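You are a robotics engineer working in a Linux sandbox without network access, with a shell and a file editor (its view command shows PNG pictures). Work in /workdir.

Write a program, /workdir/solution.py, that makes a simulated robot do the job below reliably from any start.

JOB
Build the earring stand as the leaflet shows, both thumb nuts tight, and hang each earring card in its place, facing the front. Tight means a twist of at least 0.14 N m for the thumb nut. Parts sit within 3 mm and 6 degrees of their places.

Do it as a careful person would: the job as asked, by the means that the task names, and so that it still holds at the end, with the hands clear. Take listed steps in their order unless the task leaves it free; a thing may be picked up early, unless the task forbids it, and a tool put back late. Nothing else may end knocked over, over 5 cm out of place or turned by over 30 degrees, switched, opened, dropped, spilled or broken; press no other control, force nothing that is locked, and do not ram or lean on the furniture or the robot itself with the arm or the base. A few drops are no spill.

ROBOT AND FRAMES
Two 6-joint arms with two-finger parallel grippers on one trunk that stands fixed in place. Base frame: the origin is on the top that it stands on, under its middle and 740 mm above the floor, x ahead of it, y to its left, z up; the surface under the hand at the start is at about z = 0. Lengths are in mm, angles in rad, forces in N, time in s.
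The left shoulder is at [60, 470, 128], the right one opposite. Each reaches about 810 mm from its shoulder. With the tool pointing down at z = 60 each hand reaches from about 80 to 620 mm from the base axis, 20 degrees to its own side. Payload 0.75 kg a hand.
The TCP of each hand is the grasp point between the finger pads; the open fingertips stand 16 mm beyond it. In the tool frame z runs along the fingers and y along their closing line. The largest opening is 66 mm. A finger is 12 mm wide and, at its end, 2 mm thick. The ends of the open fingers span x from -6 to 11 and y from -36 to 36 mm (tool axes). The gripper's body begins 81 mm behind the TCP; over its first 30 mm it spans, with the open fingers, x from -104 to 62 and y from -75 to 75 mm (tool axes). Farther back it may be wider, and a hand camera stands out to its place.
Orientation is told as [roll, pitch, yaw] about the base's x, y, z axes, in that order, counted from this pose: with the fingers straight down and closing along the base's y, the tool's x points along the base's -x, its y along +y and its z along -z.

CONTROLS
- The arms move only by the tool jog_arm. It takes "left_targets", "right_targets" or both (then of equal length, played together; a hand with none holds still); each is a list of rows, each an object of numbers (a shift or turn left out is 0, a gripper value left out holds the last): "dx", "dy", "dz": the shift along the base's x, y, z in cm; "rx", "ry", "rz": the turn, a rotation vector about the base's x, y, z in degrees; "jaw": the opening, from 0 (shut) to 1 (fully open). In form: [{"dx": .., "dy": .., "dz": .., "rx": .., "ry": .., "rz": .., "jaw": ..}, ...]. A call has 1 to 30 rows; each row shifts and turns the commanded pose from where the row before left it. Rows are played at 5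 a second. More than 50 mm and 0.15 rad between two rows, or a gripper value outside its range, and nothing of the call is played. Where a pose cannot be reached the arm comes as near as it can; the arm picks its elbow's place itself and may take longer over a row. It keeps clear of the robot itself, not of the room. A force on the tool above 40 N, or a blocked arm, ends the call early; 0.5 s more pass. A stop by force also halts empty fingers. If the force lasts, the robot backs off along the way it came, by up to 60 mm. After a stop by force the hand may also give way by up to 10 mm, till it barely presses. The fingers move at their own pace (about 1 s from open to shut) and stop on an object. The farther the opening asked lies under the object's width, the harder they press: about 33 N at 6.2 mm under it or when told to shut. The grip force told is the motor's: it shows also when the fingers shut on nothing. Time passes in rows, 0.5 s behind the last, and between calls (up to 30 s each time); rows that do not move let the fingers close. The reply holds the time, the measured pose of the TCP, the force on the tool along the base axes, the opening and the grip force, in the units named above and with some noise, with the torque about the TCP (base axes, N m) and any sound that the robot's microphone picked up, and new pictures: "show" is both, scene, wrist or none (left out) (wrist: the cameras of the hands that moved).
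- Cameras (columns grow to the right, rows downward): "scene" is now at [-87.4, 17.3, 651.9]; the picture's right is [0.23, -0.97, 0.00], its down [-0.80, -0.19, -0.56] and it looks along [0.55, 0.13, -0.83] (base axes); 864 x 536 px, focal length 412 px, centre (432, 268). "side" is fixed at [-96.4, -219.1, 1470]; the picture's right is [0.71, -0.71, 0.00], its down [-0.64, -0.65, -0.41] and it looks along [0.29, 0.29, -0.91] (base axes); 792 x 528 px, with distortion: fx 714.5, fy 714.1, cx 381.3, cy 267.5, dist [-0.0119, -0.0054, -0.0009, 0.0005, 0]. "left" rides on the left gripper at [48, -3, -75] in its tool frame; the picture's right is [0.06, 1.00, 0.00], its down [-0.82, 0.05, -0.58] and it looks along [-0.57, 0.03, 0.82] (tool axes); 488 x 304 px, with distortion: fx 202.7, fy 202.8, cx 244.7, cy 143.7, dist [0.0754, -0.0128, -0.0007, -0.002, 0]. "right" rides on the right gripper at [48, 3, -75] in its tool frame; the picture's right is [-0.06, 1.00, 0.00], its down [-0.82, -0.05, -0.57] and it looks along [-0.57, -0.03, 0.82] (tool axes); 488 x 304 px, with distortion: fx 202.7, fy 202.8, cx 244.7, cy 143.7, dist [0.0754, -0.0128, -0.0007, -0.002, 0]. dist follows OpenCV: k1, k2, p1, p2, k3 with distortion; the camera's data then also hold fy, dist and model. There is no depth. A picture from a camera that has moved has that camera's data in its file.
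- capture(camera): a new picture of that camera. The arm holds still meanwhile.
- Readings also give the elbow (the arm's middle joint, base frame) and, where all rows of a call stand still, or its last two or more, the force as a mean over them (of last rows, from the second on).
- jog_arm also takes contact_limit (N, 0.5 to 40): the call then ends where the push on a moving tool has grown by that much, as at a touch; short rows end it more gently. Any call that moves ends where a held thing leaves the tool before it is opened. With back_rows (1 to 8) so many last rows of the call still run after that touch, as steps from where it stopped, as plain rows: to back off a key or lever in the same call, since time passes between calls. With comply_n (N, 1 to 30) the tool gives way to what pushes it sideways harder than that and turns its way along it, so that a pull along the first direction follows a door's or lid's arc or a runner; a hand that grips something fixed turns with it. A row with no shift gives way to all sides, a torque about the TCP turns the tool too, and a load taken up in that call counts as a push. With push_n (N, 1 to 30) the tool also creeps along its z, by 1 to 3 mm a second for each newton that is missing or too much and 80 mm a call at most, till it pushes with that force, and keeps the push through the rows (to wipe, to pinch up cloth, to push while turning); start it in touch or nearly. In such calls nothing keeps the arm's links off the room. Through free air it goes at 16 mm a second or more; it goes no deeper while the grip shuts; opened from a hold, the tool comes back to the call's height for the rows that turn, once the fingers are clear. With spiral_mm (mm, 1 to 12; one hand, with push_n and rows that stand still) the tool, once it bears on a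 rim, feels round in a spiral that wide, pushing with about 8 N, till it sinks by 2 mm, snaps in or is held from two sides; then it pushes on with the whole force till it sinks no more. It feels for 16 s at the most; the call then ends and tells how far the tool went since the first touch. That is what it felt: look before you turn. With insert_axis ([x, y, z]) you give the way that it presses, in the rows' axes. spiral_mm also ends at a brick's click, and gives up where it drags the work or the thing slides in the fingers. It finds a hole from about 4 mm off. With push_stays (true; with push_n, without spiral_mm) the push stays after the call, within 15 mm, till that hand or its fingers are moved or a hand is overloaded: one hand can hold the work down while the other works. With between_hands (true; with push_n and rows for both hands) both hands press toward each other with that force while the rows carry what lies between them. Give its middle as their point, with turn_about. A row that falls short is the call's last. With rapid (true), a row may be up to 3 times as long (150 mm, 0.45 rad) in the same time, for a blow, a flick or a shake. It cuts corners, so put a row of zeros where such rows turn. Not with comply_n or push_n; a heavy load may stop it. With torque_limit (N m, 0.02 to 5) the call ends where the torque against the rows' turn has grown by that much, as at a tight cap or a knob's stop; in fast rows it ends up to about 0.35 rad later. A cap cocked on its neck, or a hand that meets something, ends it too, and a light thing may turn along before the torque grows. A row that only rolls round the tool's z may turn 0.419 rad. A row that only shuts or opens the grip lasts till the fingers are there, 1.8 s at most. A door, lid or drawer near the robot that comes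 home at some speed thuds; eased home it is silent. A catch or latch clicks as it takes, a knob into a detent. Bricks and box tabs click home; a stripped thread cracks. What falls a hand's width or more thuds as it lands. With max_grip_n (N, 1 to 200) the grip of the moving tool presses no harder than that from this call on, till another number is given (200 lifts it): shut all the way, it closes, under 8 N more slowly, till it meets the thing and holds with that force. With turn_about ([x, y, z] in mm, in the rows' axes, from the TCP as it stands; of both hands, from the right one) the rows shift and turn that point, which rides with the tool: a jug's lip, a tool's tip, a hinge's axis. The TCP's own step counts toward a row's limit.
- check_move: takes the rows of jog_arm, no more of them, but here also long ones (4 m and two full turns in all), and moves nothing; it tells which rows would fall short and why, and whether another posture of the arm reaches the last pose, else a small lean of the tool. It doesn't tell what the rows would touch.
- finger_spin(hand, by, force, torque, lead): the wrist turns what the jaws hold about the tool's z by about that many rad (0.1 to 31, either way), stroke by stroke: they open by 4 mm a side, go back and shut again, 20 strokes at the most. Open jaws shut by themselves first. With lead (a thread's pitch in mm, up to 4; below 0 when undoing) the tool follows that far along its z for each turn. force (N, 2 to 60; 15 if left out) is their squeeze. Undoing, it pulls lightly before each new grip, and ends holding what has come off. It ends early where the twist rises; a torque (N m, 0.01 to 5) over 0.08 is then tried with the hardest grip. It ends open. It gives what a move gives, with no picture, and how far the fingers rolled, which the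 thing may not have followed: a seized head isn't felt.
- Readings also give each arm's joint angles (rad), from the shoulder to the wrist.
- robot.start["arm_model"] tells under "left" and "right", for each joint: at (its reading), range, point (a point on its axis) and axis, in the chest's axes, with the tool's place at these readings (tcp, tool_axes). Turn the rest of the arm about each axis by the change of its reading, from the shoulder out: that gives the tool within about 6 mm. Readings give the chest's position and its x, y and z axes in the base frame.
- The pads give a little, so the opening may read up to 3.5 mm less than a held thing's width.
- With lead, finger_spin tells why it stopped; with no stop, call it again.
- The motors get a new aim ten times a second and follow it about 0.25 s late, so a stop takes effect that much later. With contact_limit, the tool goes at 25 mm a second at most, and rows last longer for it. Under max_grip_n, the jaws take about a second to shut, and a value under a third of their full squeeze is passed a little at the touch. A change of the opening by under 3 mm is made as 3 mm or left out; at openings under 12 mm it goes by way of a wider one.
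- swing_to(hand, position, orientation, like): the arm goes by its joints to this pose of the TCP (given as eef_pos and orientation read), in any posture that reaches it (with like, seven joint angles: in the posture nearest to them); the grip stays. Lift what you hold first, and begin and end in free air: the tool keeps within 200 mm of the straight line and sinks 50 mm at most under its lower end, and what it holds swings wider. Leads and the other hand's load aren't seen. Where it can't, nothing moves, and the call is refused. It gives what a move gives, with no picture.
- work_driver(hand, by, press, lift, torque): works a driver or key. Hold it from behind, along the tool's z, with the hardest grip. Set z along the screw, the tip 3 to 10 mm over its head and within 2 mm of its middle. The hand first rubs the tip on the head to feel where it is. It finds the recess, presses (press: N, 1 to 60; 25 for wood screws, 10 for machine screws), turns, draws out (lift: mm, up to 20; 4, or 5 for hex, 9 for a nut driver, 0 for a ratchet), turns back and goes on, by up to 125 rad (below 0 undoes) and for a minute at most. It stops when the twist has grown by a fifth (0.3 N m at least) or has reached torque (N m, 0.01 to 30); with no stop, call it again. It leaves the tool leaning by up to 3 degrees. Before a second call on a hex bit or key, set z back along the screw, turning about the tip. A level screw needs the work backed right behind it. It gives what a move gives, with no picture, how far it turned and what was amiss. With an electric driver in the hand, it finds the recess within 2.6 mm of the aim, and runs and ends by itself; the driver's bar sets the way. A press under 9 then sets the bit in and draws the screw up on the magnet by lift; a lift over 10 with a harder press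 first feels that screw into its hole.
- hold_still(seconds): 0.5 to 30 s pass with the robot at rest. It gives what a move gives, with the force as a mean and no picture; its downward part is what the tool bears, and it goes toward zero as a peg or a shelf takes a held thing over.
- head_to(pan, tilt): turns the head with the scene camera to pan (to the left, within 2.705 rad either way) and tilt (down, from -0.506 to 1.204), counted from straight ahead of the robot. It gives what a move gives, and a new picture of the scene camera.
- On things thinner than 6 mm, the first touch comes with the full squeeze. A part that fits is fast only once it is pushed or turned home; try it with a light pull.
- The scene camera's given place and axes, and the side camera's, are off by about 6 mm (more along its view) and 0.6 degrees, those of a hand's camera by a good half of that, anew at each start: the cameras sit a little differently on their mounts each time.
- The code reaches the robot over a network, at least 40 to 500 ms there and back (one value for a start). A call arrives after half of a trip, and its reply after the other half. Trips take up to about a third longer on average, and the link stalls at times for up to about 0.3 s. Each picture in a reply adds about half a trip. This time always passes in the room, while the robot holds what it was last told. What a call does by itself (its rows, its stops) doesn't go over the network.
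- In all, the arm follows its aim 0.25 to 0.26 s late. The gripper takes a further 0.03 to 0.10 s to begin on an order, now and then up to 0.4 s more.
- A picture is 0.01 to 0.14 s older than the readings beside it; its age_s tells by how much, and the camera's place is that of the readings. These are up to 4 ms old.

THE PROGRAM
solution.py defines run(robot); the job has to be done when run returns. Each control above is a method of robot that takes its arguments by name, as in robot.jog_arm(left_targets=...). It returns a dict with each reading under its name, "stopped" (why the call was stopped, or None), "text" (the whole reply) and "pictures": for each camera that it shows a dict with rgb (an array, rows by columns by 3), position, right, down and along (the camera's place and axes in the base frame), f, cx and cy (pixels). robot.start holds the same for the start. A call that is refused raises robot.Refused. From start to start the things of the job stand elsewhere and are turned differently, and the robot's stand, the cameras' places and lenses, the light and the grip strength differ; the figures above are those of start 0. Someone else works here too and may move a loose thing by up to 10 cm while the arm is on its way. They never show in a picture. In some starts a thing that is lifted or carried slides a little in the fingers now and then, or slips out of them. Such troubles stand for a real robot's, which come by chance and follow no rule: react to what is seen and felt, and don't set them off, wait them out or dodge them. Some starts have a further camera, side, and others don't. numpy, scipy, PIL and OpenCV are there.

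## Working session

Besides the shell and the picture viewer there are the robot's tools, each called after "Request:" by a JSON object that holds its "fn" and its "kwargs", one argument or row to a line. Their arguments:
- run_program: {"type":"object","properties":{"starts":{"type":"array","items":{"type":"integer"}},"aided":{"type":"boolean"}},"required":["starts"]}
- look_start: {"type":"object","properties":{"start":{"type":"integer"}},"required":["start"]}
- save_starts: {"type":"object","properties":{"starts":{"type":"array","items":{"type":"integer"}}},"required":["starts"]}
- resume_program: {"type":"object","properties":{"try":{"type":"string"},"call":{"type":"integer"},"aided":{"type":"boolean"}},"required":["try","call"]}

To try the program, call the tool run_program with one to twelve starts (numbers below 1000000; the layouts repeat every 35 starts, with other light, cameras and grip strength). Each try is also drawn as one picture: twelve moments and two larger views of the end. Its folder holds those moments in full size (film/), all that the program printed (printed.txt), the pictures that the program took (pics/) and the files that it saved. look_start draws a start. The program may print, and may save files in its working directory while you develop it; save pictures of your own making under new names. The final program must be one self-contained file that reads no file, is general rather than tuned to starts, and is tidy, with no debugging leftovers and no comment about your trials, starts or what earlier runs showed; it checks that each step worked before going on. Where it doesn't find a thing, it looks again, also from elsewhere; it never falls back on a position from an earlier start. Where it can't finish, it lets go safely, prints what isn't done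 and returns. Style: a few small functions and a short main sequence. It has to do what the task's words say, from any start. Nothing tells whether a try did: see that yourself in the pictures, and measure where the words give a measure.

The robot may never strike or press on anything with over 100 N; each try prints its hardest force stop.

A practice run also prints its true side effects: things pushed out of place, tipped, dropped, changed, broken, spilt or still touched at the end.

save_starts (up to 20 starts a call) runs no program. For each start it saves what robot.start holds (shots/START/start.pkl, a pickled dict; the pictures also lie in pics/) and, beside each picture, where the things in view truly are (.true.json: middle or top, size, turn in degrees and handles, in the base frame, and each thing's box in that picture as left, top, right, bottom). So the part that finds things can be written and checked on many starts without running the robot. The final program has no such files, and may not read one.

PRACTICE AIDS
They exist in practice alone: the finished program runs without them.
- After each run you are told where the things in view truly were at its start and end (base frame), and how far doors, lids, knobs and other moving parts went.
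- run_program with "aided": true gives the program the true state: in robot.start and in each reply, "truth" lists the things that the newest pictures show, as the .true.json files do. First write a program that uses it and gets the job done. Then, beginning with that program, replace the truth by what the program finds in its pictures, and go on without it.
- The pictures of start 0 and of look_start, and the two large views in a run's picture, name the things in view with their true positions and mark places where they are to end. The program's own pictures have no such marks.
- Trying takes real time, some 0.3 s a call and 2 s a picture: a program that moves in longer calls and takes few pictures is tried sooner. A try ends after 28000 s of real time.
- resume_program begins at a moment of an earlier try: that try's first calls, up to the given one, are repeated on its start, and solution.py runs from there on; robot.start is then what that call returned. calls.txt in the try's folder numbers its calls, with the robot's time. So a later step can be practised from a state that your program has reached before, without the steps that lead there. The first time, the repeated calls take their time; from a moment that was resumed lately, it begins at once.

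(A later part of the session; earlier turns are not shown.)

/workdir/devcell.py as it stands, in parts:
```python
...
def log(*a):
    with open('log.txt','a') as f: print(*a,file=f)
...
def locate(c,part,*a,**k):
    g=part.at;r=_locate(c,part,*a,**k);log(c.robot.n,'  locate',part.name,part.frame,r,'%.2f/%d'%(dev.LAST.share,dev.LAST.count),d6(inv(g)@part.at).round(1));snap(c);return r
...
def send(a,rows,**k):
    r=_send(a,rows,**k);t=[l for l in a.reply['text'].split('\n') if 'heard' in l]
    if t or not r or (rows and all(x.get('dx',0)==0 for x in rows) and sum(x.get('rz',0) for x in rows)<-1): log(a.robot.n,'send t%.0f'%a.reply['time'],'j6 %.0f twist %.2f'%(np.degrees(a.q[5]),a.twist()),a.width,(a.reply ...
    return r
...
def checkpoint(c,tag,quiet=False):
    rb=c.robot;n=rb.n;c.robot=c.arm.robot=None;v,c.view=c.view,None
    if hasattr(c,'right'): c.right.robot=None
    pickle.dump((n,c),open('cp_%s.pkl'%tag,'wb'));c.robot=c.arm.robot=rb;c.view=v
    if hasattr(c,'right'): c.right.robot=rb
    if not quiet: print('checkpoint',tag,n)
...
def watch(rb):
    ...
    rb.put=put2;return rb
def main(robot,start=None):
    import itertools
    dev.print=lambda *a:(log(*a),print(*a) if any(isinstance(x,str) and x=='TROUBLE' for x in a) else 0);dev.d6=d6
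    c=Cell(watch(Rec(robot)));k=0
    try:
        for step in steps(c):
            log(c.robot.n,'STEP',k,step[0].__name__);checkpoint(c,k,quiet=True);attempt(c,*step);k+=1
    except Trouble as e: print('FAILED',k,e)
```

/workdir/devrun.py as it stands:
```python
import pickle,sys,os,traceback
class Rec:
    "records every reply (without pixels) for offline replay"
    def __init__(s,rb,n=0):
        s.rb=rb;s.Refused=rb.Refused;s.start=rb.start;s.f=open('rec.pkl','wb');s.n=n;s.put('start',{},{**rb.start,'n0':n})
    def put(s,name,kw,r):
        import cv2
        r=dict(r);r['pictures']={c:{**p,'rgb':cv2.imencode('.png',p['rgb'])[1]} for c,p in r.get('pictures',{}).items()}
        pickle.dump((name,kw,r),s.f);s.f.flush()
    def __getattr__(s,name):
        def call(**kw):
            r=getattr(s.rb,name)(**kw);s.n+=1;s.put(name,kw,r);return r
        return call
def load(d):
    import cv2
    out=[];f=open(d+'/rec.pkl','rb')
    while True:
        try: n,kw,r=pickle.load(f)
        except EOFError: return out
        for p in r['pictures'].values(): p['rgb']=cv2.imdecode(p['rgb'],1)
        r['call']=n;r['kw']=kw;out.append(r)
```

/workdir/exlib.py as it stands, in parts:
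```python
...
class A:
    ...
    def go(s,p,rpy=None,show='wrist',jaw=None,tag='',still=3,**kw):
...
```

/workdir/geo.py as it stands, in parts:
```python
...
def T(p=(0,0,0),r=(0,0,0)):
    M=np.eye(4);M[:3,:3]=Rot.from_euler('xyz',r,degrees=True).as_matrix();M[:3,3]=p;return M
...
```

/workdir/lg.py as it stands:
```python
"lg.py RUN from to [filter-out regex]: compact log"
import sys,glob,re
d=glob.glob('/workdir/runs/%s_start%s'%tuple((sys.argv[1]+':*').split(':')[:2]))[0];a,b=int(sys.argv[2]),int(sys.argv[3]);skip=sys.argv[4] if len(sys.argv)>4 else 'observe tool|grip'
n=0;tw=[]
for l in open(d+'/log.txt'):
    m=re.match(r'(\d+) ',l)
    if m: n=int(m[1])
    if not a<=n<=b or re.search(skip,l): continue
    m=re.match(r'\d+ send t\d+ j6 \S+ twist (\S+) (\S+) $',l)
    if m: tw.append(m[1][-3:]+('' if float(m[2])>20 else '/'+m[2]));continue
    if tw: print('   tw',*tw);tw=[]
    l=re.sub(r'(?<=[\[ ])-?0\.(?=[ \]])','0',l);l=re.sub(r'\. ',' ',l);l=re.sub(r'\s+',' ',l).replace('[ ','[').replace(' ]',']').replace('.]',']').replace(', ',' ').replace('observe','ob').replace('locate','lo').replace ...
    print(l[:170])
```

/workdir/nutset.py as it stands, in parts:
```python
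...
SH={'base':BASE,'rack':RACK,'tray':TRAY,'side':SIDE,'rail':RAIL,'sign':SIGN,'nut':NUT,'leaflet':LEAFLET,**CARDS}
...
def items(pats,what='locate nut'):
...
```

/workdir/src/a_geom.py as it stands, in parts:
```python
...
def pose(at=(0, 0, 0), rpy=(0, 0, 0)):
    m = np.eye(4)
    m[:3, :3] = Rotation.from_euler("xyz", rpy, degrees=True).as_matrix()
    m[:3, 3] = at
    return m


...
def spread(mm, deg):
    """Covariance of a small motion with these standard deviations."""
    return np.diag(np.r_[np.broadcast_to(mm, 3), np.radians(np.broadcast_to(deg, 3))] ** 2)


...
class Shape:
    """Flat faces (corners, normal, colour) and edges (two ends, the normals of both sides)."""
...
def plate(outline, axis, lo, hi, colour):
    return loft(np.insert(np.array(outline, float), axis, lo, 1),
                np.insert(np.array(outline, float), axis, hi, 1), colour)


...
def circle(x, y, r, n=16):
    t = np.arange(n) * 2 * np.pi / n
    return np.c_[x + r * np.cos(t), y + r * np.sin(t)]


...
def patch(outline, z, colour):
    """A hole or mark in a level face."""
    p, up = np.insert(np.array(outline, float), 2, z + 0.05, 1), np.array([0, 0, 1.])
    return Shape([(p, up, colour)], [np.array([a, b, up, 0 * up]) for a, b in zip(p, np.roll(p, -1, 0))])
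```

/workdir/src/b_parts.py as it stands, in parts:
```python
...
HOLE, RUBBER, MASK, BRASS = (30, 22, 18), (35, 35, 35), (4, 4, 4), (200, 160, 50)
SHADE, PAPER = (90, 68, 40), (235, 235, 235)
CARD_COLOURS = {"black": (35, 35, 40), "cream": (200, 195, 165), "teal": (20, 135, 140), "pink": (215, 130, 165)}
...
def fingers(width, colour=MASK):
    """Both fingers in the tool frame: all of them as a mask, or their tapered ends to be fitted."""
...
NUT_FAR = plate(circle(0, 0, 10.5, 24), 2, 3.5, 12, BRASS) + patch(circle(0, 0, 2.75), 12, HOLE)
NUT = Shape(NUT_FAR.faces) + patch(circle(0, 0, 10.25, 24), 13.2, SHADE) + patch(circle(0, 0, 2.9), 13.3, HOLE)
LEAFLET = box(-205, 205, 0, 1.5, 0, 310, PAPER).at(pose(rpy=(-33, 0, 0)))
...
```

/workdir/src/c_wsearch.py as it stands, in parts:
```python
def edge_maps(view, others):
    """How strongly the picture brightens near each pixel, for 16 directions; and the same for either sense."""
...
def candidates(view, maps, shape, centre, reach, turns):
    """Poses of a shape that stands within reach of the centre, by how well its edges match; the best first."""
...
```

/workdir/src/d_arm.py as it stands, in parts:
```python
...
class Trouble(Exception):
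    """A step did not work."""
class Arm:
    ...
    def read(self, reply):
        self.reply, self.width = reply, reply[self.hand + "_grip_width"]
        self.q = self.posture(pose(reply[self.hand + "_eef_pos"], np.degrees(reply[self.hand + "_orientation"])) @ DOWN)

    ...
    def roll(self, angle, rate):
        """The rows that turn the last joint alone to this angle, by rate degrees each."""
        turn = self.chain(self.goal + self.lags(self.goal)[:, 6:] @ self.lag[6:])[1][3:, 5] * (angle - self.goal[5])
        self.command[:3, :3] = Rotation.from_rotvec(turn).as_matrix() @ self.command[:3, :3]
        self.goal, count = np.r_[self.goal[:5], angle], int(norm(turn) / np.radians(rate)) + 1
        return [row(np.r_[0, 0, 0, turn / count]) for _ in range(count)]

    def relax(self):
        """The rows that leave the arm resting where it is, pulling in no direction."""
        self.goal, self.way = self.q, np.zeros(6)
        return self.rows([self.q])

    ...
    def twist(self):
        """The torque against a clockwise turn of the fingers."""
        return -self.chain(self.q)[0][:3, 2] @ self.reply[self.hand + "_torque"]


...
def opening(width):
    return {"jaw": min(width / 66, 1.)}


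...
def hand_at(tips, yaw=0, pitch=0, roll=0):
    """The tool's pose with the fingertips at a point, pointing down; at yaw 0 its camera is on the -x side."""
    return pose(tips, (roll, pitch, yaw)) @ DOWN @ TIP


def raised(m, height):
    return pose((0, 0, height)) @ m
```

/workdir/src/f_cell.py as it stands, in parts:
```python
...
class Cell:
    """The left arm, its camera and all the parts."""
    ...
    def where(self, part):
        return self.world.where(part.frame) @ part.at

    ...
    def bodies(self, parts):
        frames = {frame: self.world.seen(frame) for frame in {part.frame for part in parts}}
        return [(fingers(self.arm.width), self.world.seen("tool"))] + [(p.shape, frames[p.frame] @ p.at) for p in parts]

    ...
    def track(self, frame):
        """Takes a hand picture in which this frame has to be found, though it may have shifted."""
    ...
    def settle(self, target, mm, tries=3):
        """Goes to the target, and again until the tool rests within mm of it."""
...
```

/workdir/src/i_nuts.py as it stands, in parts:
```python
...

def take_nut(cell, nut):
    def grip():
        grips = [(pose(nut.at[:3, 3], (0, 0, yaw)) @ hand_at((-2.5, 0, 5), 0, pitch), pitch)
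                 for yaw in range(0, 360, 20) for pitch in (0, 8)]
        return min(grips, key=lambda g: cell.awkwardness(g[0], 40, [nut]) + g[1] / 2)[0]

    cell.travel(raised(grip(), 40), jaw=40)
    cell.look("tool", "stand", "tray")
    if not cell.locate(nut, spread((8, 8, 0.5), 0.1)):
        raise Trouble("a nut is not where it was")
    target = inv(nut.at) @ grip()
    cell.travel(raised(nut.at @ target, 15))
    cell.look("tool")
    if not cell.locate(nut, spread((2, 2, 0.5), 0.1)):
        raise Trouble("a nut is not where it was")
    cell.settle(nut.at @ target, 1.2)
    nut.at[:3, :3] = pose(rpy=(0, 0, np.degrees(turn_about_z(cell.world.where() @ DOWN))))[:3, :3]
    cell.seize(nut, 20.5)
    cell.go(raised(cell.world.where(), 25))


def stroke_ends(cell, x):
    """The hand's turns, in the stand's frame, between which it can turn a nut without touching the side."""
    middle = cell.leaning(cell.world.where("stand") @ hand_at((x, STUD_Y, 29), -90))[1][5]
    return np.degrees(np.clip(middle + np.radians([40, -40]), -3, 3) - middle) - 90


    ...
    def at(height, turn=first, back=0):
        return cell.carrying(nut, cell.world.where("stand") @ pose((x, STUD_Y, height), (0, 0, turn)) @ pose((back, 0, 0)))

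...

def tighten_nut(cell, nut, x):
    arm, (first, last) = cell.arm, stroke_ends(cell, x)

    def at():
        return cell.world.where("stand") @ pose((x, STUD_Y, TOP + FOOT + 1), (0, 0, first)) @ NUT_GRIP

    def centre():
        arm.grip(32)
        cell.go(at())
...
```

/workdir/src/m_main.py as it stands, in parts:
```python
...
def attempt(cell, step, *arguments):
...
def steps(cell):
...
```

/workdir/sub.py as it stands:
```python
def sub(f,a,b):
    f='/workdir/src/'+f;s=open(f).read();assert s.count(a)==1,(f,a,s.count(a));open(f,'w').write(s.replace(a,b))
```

View /workdir/v/a.png

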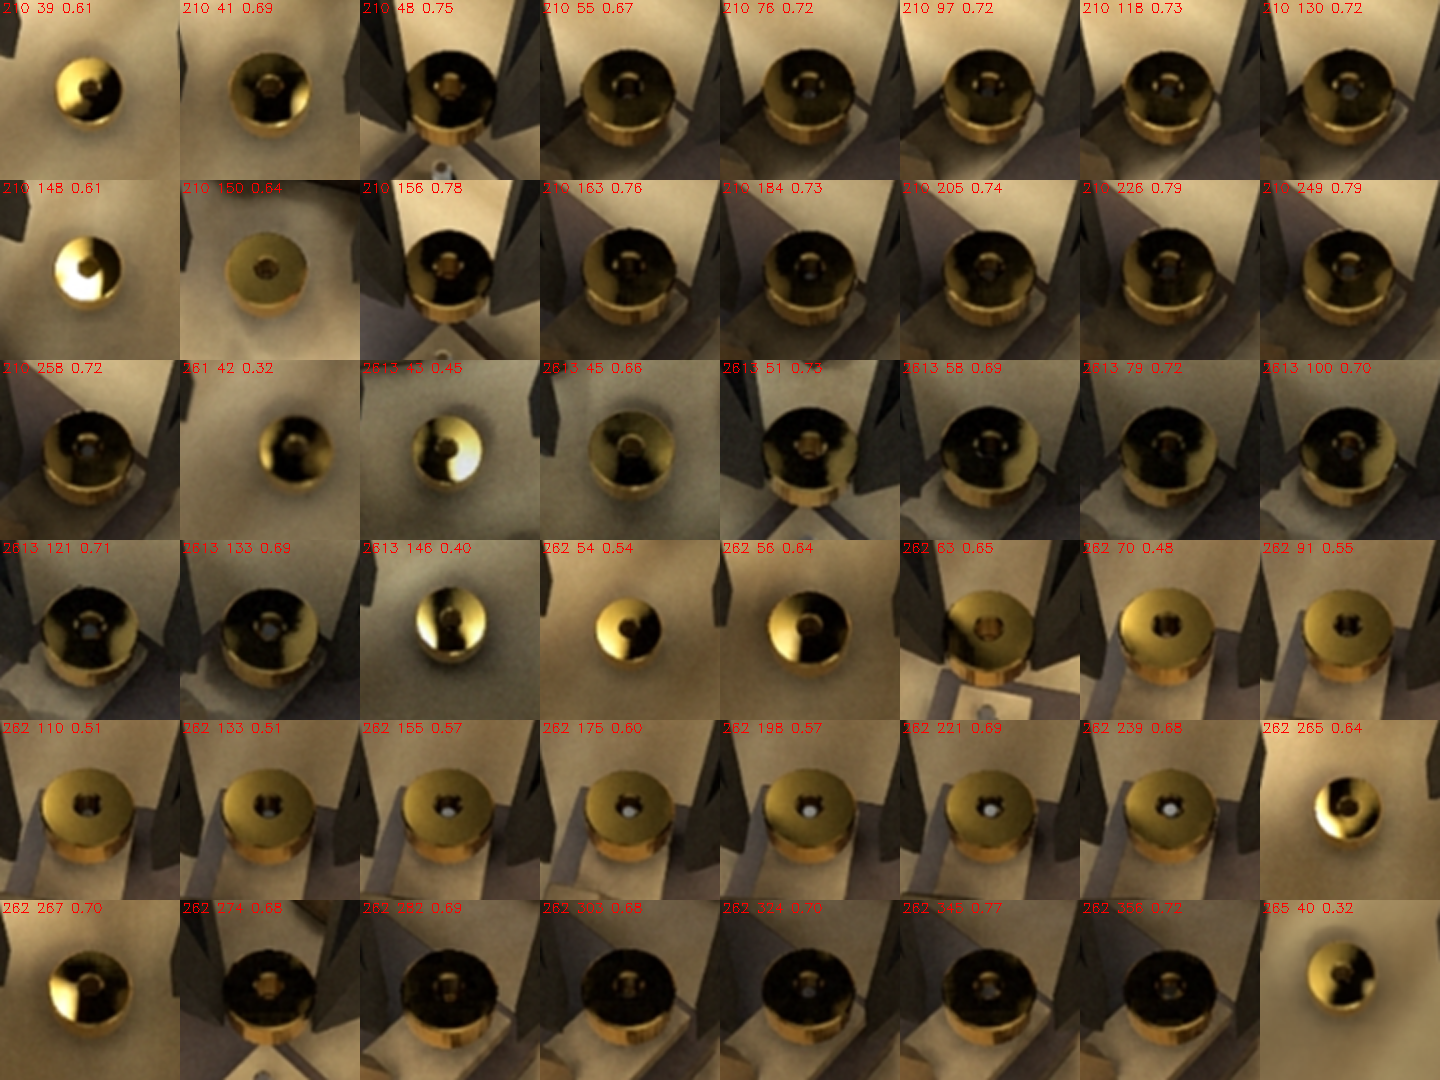

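```bash
cd /workdir && cat > t14.py <<'E'
from nutset import *
V={'old':NUT,
'brass':Shape(NUT_FAR.faces)+patch(circle(0,0,10.25,24),13.2,BRASS)+patch(circle(0,0,2.9),13.3,HOLE),
'brass2':Shape(NUT_FAR.faces)+patch(circle(0,0,10.25,24),13.2,(190,155,80))+patch(circle(0,0,2.9),13.3,(170,135,70)),
'solid':plate(circle(0,0,10.5,24),2,4.5,13,BRASS)+patch(circle(0,0,2.9),13,(170,135,50)),
}
rng=np.random.default_rng(0);R={k:[] for k in V}
for d,n,l,v,t,w,parts in items(['021*','026*']):
    fr=l.split()[3]
    i=min([i for i,(k,f,m) in enumerate(parts) if k=='nut' and f==fr],key=lambda i:norm(parts[i][2][:3,3]-t[:3,3]));m=parts[i][2]
    oth=[(fingers(w),inv(v.pose)@t)]+[(SH[k],inv(v.pose)@p) for j,(k,f,p) in enumerate(parts) if j!=i]
    cov={'table':spread((8,8,.5),.1),'tool':spread((1.5,.5,1),1),'stand':spread((.3,.3,2),.1)}[fr]
    s=''
    for k,sh in V.items():
        f=Fit(v,sh,inv(v.pose)@m,cov,oth);e=(inv(m)@v.pose@f.pose)[:3,3]
        g=Fit(v,sh,inv(v.pose)@m@pose((-45,0,0)),spread((5,5,.5),.1),oth) if fr=='table' else f
        s+=' | %.2f %s'%(f.share,' '.join('%4.1f'%x for x in e))+(' (%.2f)'%g.share if fr=='table' else '')
    if fr!='stand' or rng.random()<.3: print(d[4:],n,fr[:2],s)
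E
python t14.py
```

```text
start0 39 ta  | 0.61 -0.0  0.0  0.1 (0.02) | 0.48 -0.0  0.1  0.1 (0.02) | 0.65  0.1 -0.0  0.1 (0.03) | 0.46 -0.3  0.5  0.1 (0.03)
start0 41 ta  | 0.70 -0.0  0.0  0.2 (0.03) | 0.57 -0.4  0.2  0.3 (0.03) | 0.65 -0.4  0.2  0.3 (0.05) | 0.65 -0.3  0.2  0.2 (0.04)
start0 48 to  | 0.77 -0.1 -0.1  0.2 | 0.60 -0.5 -0.2  0.7 | 0.76 -1.0 -0.3  1.3 | 0.79 -0.8 -0.1  1.0
start0 76 st  | 0.73 -0.0  0.1  0.1 | 0.71 -0.0  0.1  0.1 | 0.68 -0.1  0.1  0.0 | 0.57 -0.1  0.3 -0.2
start0 97 st  | 0.71 -0.1  0.0  0.1 | 0.77 -0.1  0.0  0.1 | 0.75  0.0  0.1  0.0 | 0.60 -0.2  0.2 -0.1
start0 118 st  | 0.76 -0.0  0.0  0.1 | 0.65 -0.1  0.0  0.1 | 0.57 -0.3  0.2  0.0 | 0.63 -0.3  0.1 -0.1
start0 148 ta  | 0.61 -0.0  0.0  0.1 (0.04) | 0.74 -0.0  0.0  0.1 (0.04) | 0.83  0.0  0.0  0.1 (0.05) | 0.52  0.1 -0.0  0.1 (0.04)
start0 150 ta  | 0.64 -0.0 -0.1  0.3 (0.00) | 0.49  0.2 -0.2  0.2 (0.00) | 0.55 -0.0  0.5  0.2 (0.00) | 0.54 -0.1 -0.3  0.2 (0.00)
start0 156 to  | 0.79  0.0  0.0  0.1 | 0.74 -0.0  0.0  0.1 | 0.80 -0.9 -0.0  1.2 | 0.84 -0.5  0.0  0.6
start1 42 ta  | 0.32 -10.3 -3.0 -0.1 (0.07) | 0.25  2.1 -7.8 -0.0 (0.07) | 0.34 -0.9 -6.9 -0.0 (0.08) | 0.27 -0.4 -5.5  0.1 (0.06)
start13 43 ta  | 0.49 -0.0 -0.0  0.1 (0.40) | 0.51 -0.0 -0.1  0.1 (0.65) | 0.62  0.0 -0.1  0.2 (0.56) | 0.39  0.9 -2.6 -0.1 (0.44)
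start13 45 ta  | 0.67 -0.1  0.1  0.2 (0.45) | 0.59 -0.2  0.0  0.3 (0.55) | 0.61 -0.0  0.1  0.2 (0.60) | 0.50 -0.4  0.3  0.4 (0.49)
start13 51 to  | 0.75 -0.1 -0.1  0.3 | 0.69 -0.1 -0.1  0.3 | 0.65 -0.3 -0.1  0.4 | 0.73 -1.0 -0.2  1.2
start13 58 st  | 0.69 -0.1  0.1  0.2 | 0.65 -0.1  0.1  0.2 | 0.66 -0.1  0.0  0.2 | 0.57 -0.3  0.1  0.2
start13 100 st  | 0.70  0.0  0.0  0.0 | 0.67 -0.0  0.0  0.0 | 0.68 -0.0  0.0 -0.0 | 0.63 -0.2  0.1 -0.1
start13 133 st  | 0.69  0.1  0.0 -0.1 | 0.65  0.0  0.1 -0.1 | 0.66 -0.0  0.1  0.0 | 0.67 -0.3  0.2 -0.0
start13 146 ta  | 0.40 -4.8  1.5  0.0 (0.15) | 0.40  8.7 -2.5 -0.0 (0.17) | 0.67  1.3 -2.3  0.2 (0.16) | 0.37 -1.7 -5.7 -0.1 (0.15)
start2 54 ta  | 0.52 -0.0  0.1  0.1 (0.05) | 0.57 -0.1  0.1  0.1 (0.08) | 0.70  0.0  0.1  0.1 (0.08) | 0.56  0.5  0.2  0.1 (0.06)
start2 56 ta  | 0.64  0.0  0.1  0.2 (0.06) | 0.57  0.0  0.1  0.2 (0.07) | 0.66  0.1  0.1  0.2 (0.08) | 0.57 -0.1  0.1  0.1 (0.06)
start2 63 to  | 0.76 -0.2  0.2  0.6 | 0.66 -0.2  0.3  0.6 | 0.60 -0.1  0.2  0.5 | 0.64 -1.1  0.1  1.2
start2 110 st  | 0.56 -0.1 -0.0  0.1 | 0.72  0.2  0.1  0.2 | 0.74  0.2  0.1  0.3 | 0.63  0.3 -0.1 -0.0
start2 155 st  | 0.56 -0.0  0.1  0.2 | 0.77 -0.0  0.0  0.3 | 0.79  0.0 -0.0  0.4 | 0.58  0.0 -0.1  0.0
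start2 175 st  | 0.63  0.0  0.2  0.3 | 0.72  0.0 -0.1  0.5 | 0.73  0.0 -0.1  0.5 | 0.60 -0.0 -0.2  0.4
start2 265 ta  | 0.66 -0.0  0.0  0.1 (0.15) | 0.61 -0.4  0.4  0.2 (0.14) | 0.66 -0.1  0.4  0.2 (0.14) | 0.58 -0.1  0.3  0.1 (0.13)
start2 267 ta  | 0.71 -0.0  0.1  0.1 (0.18) | 0.66  0.0  0.1  0.1 (0.17) | 0.72 -0.0  0.1  0.1 (0.19) | 0.60 -0.0  0.3  0.2 (0.15)
start2 274 to  | 0.72 -0.0 -0.0  0.1 | 0.56 -0.3 -0.3  0.4 | 0.65 -0.5 -0.4  0.7 | 0.66 -0.6 -0.0  0.7
start5 40 ta  | 0.32 -2.2  0.7 -0.1 (0.03) | 0.55  3.7 -2.0  0.2 (0.02) | 0.70  3.7 -2.0  0.2 (0.02) | 0.55  4.1 -2.2  0.1 (0.02)
```

```bash
cd /workdir && cat > t14.py <<'E'
from nutset import *
sh=Shape(NUT_FAR.faces)+patch(circle(0,0,10.25,24),13.2,(190,155,80))+patch(circle(0,0,2.9),13.3,(170,135,70))
for d,n,l,v,t,w,parts in items(sys.argv[1:],'locate nut table'):
    fr=l.split()[3]
    i=min([i for i,(k,f,m) in enumerate(parts) if k=='nut' and f==fr],key=lambda i:norm(parts[i][2][:3,3]-t[:3,3]));m=parts[i][2]
    oth=[(fingers(w),inv(v.pose)@t)]+[(SH[k],inv(v.pose)@p) for j,(k,f,p) in enumerate(parts) if j!=i]
    t0=time.time();maps=edge_maps(v,oth);s=''
    for c in candidates(v,maps,sh,pose(m[:3,3]*(1,1,0)),30,[0])[:3]:
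        f=Fit(v,sh,inv(v.pose)@c,spread((1.5,1.5,.5),.1),oth);e=(v.pose@f.pose)[:3,3]-m[:3,3]
        s+=' | %.2f %s'%(f.share,' '.join('%5.1f'%x for x in e))
    print(d[4:],n,fr[:2],s,'%.1f'%(time.time()-t0))
E
python t14.py '021*' '026*'
```

```text
start0 39 ta  | 0.65   0.1  -0.0   0.0 0.1
start0 41 ta  | 0.65  -0.2  -0.1  -0.1 0.1
start0 148 ta  | 0.80   0.0  -0.0   0.0 0.1
start0 150 ta  | 0.53   0.2  -0.4  -0.0 | 0.31   1.3  20.6  -0.2 | 0.26 -23.6  22.1  -0.3 0.1
start1 42 ta  | 0.53  -6.5  -4.4  -0.0 0.1
start13 43 ta  | 0.61   0.6  -0.3  -0.1 0.1
start13 45 ta  | 0.53  -1.3   0.2  -0.3 0.1
start13 146 ta  | 0.63   1.4  -2.2   0.2 0.1
start2 54 ta  | 0.68   0.1   0.1   0.0 0.1
start2 56 ta  | 0.66   0.1   0.0  -0.0 0.1
start2 265 ta  | 0.65  -0.1   0.3   0.1 0.1
start2 267 ta  | 0.71   0.0  -0.0  -0.1 0.1
start5 40 ta  | 0.66   3.7  -2.0   0.2 0.1
```

```bash
cd /workdir && python - <<'E'
from sub import sub
sub('b_parts.py','NUT = Shape(NUT_FAR.faces) + patch(circle(0, 0, 10.25, 24), 13.2, SHADE) + patch(circle(0, 0, 2.9), 13.3, HOLE)',
 'NUT = Shape(NUT_FAR.faces) + patch(circle(0, 0, 10.25, 24), 13.2, MIRROR) + patch(circle(0, 0, 2.9), 13.3, BRASS)')
sub('b_parts.py','SHADE, PAPER = (90, 68, 40), (235, 235, 235)','SHADE, PAPER, MIRROR = (90, 68, 40), (235, 235, 235), (190, 155, 80)')
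sub('i_nuts.py','''def take_nut(cell, nut):''','''def spot_nut(cell, nut, reach):
    """Finds a loose nut in the last picture, within reach of where it should lie."""
    expected = nut.at
    maps = edge_maps(cell.view, cell.bodies([part for part in cell.parts if part is not nut]))
    for nut.at in candidates(cell.view, maps, NUT, pose(expected[:3, 3] * (1, 1, 0)), reach, [0])[:2]:
        if cell.locate(nut, spread((1.5, 1.5, 0.5), 0.1), 0.4):
            return
    nut.at = expected
    raise Trouble("a nut is not where it was")


def take_nut(cell, nut):''')
sub('i_nuts.py','''    if not cell.locate(nut, spread((8, 8, 0.5), 0.1)):
        raise Trouble("a nut is not where it was")
''','''    spot_nut(cell, nut, 30)
''')
sub('i_nuts.py','''    if not cell.locate(nut, spread((2, 2, 0.5), 0.1)):
        raise Trouble("a nut is not where it was")
''','''    spot_nut(cell, nut, 8)
''')
s=open('devcell.py').read()
s=s[:s.index('def main(')]+'''def main(robot,start=None):
    import traceback
    dev.print=lambda *a:log(*a);dev.d6=d6
    c=Cell(watch(Rec(robot)));k=0;out=[]
    try:
        for step in steps(c):
            log(c.robot.n,'STEP',k,step[0].__name__);checkpoint(c,k,quiet=True)
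            try:
                if step[0]==fit_card and not any(p.name=='rail' and p.frame=='stand' and abs(p.at[1,3]-step[2][1,3])<5 for p in c.parts): raise Trouble('no rail')
                attempt(c,*step)
            except Trouble as e:
                out.append('%d@%d %s'%(k,c.robot.n,str(e)[:40]));log(c.robot.n,'FAILED',k,e)
                held=[p for p in c.parts if p.frame=='tool']
                if k<2 or (held and c.arm.width>1): break
                for p in held: p.frame,p.at='table',pose((0,0,-200))
                c.go(raised(c.world.where(),30))
            k+=1
    except Exception as e: log(traceback.format_exc());out.append('CRASH %d %r'%(k,e))
    print(out)
'''
open('devcell.py','w').write(s)
E
python lg.py 026:2 60 275 'observe tool|grip|rows' | cut -c1-150 | head -70
```

```text
63 ob stand 0.77 [0.4 -2 -0.7] [-0.2 0.2 0] 
63 lo nut tool True 0.65/23 [-0.5 0.2 0.8 0 -0.6 0] 
70 ob stand 0.66 [-0.3 -0.5 -0.4] [0.2 0 0] 
70 lo nut stand True 0.48/33 [0.1 0.2 1 0 0 0] 
   tw .08 .05 .03 .04 .07 .07 .05 .02
91 ob stand 0.70 [1.1 2.3 0.1] [0.1 0 0.5] 
91 lo nut stand True 0.55/32 [-0.2 0.1 -0.7 0 0 0] 
   tw .06 .03 .09 .01 .05/19.9 .05 .07/19.3
110 ob stand 0.68 [1.3 2.3 0.2] [0 0 0.6] 
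110 lo nut stand True 0.51/33 [0.1 0.1 -0.3 0 0 0] 
   tw .06 .04 .05 .07 .06 .04 .04 .06 .07 .10 .05 .05 .05 .08 .05 .04
133 ob stand 0.68 [1 1.1 0] [0 0 0.3] 
133 lo nut stand True 0.51/33 [0.2 0.2 0.1 0 0 0] 
   tw .05 .04 .05 .00 .00 .07 .04 .07
155 ob stand 0.73 [1.9 1.6 0] [0 -0.1 0.6] 
155 lo nut stand True 0.57/33 [-0.1 0.1 -0.3 0 0 0] 
   tw .05 .04 .09 .04 .07 .03
172 TRUE base moved [1 1 360] 
   tw .09/19.1
175 ob stand 0.68 [2.4 3.2 -0.2] [-0.1 0 0.9] 
175 lo nut stand True 0.60/32 [0.1 0.2 -0.5 0 0 0] 
   tw .01 .07 .02 .07 .01 .04 .04 .03 .05 .06 .03 .05 .04 .06 .04 .03
198 ob stand 0.68 [0.2 0.4 -0.2] [0 0 0.2] 
198 lo nut stand True 0.57/33 [0.2 0.2 0.2 0 0 0] 
204 TRUE base moved [0 0 -360] 
   tw .05
205 TRUE base moved [0 0 360] 
   tw .07 .05 .06 .03 .05 .04 .03
221 ob stand 0.69 [0.5 1 0.1] [0 0 0.2] 
221 lo nut stand True 0.69/33 [0 0.2 -0.4 0 0 0] 
   tw .03 .04 .06 .04 .09
236 send t469 j6 150 twist -0.19 20.2 stopped in row 3 (left hand): the torque grew by the amount asked; the comm 
239 ob stand 0.71 [0.6 0.7 0.1] [0 0 0.3] 
239 lo nut stand True 0.68/32 [-0.1 0 -0.4 0 0 0] 
   tw .06 .05 .08 .13 .13 .14 .13 .15 .20 .16 .03/19.6 .06/19.3 .09/19.1 .14/19.1 .13/18.8 .57/17.1
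263 ob stand 0.66 [2.9 3.4 -0.5] [0 -0.1 1.4] 
263 STEP 3 fit_nut 
265 ob stand 0.00 [0 0 0] [0 0 0] 
265 ob tray 0.91 [0.3 0.5 -0.2] [0.1 0 -0.1] 
265 lo nut table True 0.64/24 [-0.7 -3.7 0.1 0 0 0] 
267 lo nut table True 0.70/30 [0.1 0.1 0.1 0 0 0] 
274 ob stand 0.64 [1.2 -1 0.2] [-0.1 0.2 0.4] 
274 lo nut tool True 0.68/25 [-0.3 -0.4 0.2 0.1 -0.2 0] 
```

```bash
cd /workdir && python - <<'E'
from dev import *
from devrun import load
L=load('runs/026_start2')
print([l for l in L[390]['text'].split('\n') if 'force' in l or 'torque' in l or 'mean' in l])
m=L[0]['arm_model']['left'];T=np.array(m['tool_axes']);print(T@(np.array(m['point'][6])-m['tcp']),T@m['axis'][6])
for n in range(233,263):
    r=L[n]
    if 'left_torque' in r: print(n,r['call'],round(np.degrees(r['left_joint angles'][6]),1),r['left_eef_pos'],r['left_force'],r['left_torque'],r['left_grip_width'],r['left_finger_force'])
for d in ('026_start1','026_start5','026_start13','021_start0'):
    print(d,np.median([r['left_finger_force'] for r in load('runs/'+d) if r.get('left_finger_force',0)>5]))
E
python lg.py 026:13 50 146 'observe tool|grip|rows' | grep -E 'tw|send|ob' | cut -c1-120
```

```text
['left_force: [-1.1, -0.2, 1.5]', 'left_mean force: [-0.55, -0.28, 1.68]', 'left_torque: [-0.03, -0.07, 0.01]', 'left_finger_force: 30.3', 'right_force: [-0.2, -0.1, 0.3]', 'right_mean force: [0.03, 0.16, 0.12]', 'right_torque: [0.02, -0.01, -0.02]', 'right_finger_force: 0.2']
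[  0.07   0.05 -95.01] [-0.  0. -1.]
233 jog_arm 165.9 [142.4, 270.6, 47.0] [0.5, -0.3, -0.2] [0.02, -0.08, 0.04] 20.8 30.0
234 jog_arm 118.1 [141.7, 270.8, 46.9] [-0.9, 0.5, 0.1] [-0.04, -0.1, 0.09] 20.8 30.2
235 jog_arm 165.7 [142.4, 270.3, 47.0] [0.3, -1.2, 0.1] [0.05, -0.12, -0.02] 20.6 30.0
236 jog_arm 149.7 [142.1, 270.2, 47.0] [-0.4, -0.2, 0.5] [-0.06, -0.01, -0.19] 20.2 29.9
237 jog_arm 150.1 [141.9, 270.6, 47.0] [0.1, -0.1, -0.8] [-0.03, -0.02, -0.05] 32.2 0.1
238 jog_arm 167.0 [142.5, 271.4, 47.5] [0.7, -1.7, 0.3] [0.03, -0.01, 0.01] 32.2 0.0
240 jog_arm 164.9 [143.2, 273.6, 45.6] [-0.3, -0.6, 0.7] [-0.01, -0.02, 0.01] 32.2 0.1
241 jog_arm 166.3 [141.3, 271.4, 47.5] [0.0, 0.3, -1.7] [0.02, 0.01, -0.02] 32.2 0.0
242 jog_arm 166.1 [142.6, 269.7, 47.2] [0.7, 1.0, 0.2] [0.03, -0.01, 0.05] 32.2 0.0
243 jog_arm 166.1 [142.6, 269.6, 47.3] [0.5, 0.3, -0.8] [0.01, -0.03, -0.05] 32.2 0.1
244 jog_arm 166.1 [142.4, 269.9, 47.2] [0.6, 0.7, 0.1] [-0.05, 0.01, 0.0] 20.8 30.0
245 jog_arm 163.4 [142.3, 269.5, 47.3] [-0.5, -1.6, -0.3] [-0.04, -0.06, 0.06] 20.7 29.9
246 jog_arm 160.5 [142.0, 270.4, 47.1] [0.8, -0.5, 0.6] [-0.06, -0.11, 0.05] 20.6 30.3
247 jog_arm 157.6 [141.9, 270.0, 47.1] [0.8, 1.0, 1.0] [0.05, 0.03, 0.08] 20.2 30.4
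248 jog_arm 155.4 [141.7, 269.6, 47.3] [0.2, -0.9, -0.1] [-0.07, 0.06, 0.13] 20.2 29.7
249 jog_arm 151.9 [141.6, 269.6, 47.3] [0.1, -0.6, 2.6] [0.05, 0.12, 0.13] 20.2 30.5
250 jog_arm 148.9 [141.6, 269.6, 47.3] [0.2, -0.1, 1.9] [0.02, -0.09, 0.14] 20.2 30.0
251 jog_arm 146.1 [141.5, 269.9, 47.3] [0.5, -2.5, 0.2] [0.0, 0.16, 0.13] 20.2 29.9
252 jog_arm 142.2 [141.4, 269.6, 47.3] [-0.4, -0.7, 0.9] [0.06, -0.02, 0.15] 20.2 30.4
253 jog_arm 140.2 [141.3, 269.5, 47.3] [-1.2, -1.0, -0.6] [-0.1, 0.02, 0.2] 20.2 29.9
254 jog_arm 137.3 [141.0, 269.2, 47.1] [-0.8, -0.6, 2.0] [0.06, 0.12, 0.16] 20.1 30.2
255 jog_arm 133.4 [140.5, 269.0, 47.1] [-0.6, -0.6, -0.4] [-0.08, -0.09, 0.03] 19.6 30.4
256 jog_arm 131.3 [140.6, 269.2, 47.1] [-0.9, -0.3, 1.9] [0.07, 0.07, 0.06] 19.3 30.0
257 jog_arm 127.7 [140.2, 268.9, 47.2] [-1.2, -2.3, 0.0] [-0.07, 0.03, 0.09] 19.1 29.5
258 jog_arm 125.3 [140.2, 269.2, 47.2] [-2.1, -1.7, 2.1] [0.03, 0.07, 0.14] 19.1 30.4
259 jog_arm 122.3 [139.7, 268.9, 47.2] [-2.1, -0.6, 1.9] [0.06, 0.08, 0.13] 18.8 29.7
260 jog_arm 120.2 [141.1, 268.8, 47.2] [1.1, -1.0, -0.5] [-0.39, 0.25, 0.56] 17.1 29.6
261 jog_arm 119.0 [141.4, 270.4, 47.3] [-0.2, 1.2, 0.5] [0.02, 0.02, 0.02] 31.9 0.0
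262 jog_arm 118.8 [141.1, 272.1, 66.7] [-0.8, 0.3, -0.6] [-0.03, -0.02, -0.04] 31.9 0.0
026_start1 27.8
026_start5 32.9
026_start13 33.0
021_start0 33.0
51 ob stand 0.79 [1.1 -1.4 0.2] [0.1 0 -0.1] 
58 ob stand 0.64 [-0.2 0.5 -0.1] [0 0 0.3] 
   tw .10 .08 .04 .05 .01 .06 .06 .04
79 ob stand 0.63 [0.4 0.5 0.4] [-0.1 -0.1 0.1] 
   tw .03 .08 .09 .04 .03 .02 .07 .06
100 ob stand 0.61 [-0.2 0.3 0] [-0.1 -0.1 0] 
   tw .06 .06 .07 .09 .07 .08 .07 .03
121 ob stand 0.62 [-1 -1.1 -0.1] [0 0 -0.6] 
   tw .05 .04
130 send t292 j6 62 twist -0.06 20.7 stopped in row 4 (left hand): the torque grew by the amount asked; the comm 
133 ob stand 0.63 [-0.3 -0.3 -0.2] [0 0 -0.2] 
   tw .18 .25 .26 .34
144 ob stand 0.77 [-0.6 -0.1 0.4] [0.1 0.2 0] 
146 ob stand 0.74 [-1.4 1.6 -0.7] [-0.1 0.1 -0.2] 
146 ob tray 0.88 [0 -0.2 0.1] [0 0 0] 
```

```bash
cd /workdir && python - <<'E'
s=open('src/i_nuts.py').read()
s=s[:s.index('def tighten_nut')]+'''def centre_on_nut(cell, nut, x, turn, offset):
    """Brings the open fingers round a nut on its stud, the middle of the pads by offset beside its axis."""
    def at():
        return cell.world.where("stand") @ pose((x, STUD_Y, TOP + FOOT), (0, 0, turn)) @ hand_at((-offset, 0, 4))

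    cell.arm.grip(32)
    cell.go(at())
    cell.track("stand")
    cell.locate(nut, spread((0.3, 0.3, 2), 0.1))
    cell.settle(at(), 1.3)
    cell.arm.send(cell.arm.relax())
    return cell.arm.goal[5]


def run_nut_down(cell, nut, x):
    """Turns a nut stroke by stroke until it resists; tells the twist that the wrist reads without a load."""
    arm, (first, last), free = cell.arm, stroke_ends(cell, x), []
    while len(free) * (first - last) < 11 * 360:
        start = centre_on_nut(cell, nut, x, first, 2.5)
        for _ in range(8):
            arm.send([opening(32), *arm.roll(start, 22), {}, opening(0)])
            if not arm.send(arm.roll(start + np.radians(last - first), 12), torque_limit=0.12):
                return np.median(free)
            free.append(arm.twist())
            if arm.width < 19.7:
                break
    raise Trouble("a nut does not take to its thread")


def tighten_nut(cell, nut, x):
    arm, (first, last) = cell.arm, stroke_ends(cell, x)
    free = run_nut_down(cell, nut, x)
    for offset in (0, 0, 2.5, -2):
        start = centre_on_nut(cell, nut, x, (first + last) / 2 + 12, offset)
        arm.grip(0)
        twists = []
        for angle in start - np.radians(np.arange(3, 28, 3)):
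            arm.send(arm.roll(angle, 2))
            twists.append((round(arm.twist() - free, 2), arm.width))
            if np.mean([t[0] for t in twists[-2:]]) > 0.3:
                break
        print(cell.robot.n, "FINAL", offset, round(free, 2), arm.reply["left_finger_force"], *["%.2f/%.1f" % t for t in twists])
    arm.grip(32)
    nut.at = pose((x, STUD_Y, TOP + FOOT))
    cell.go(raised(cell.world.where(), 20))
    cell.track("stand")


'''
open('src/i_nuts.py','w').write(s)
E
python -c "import devcell"
```

```text
(no output)
```

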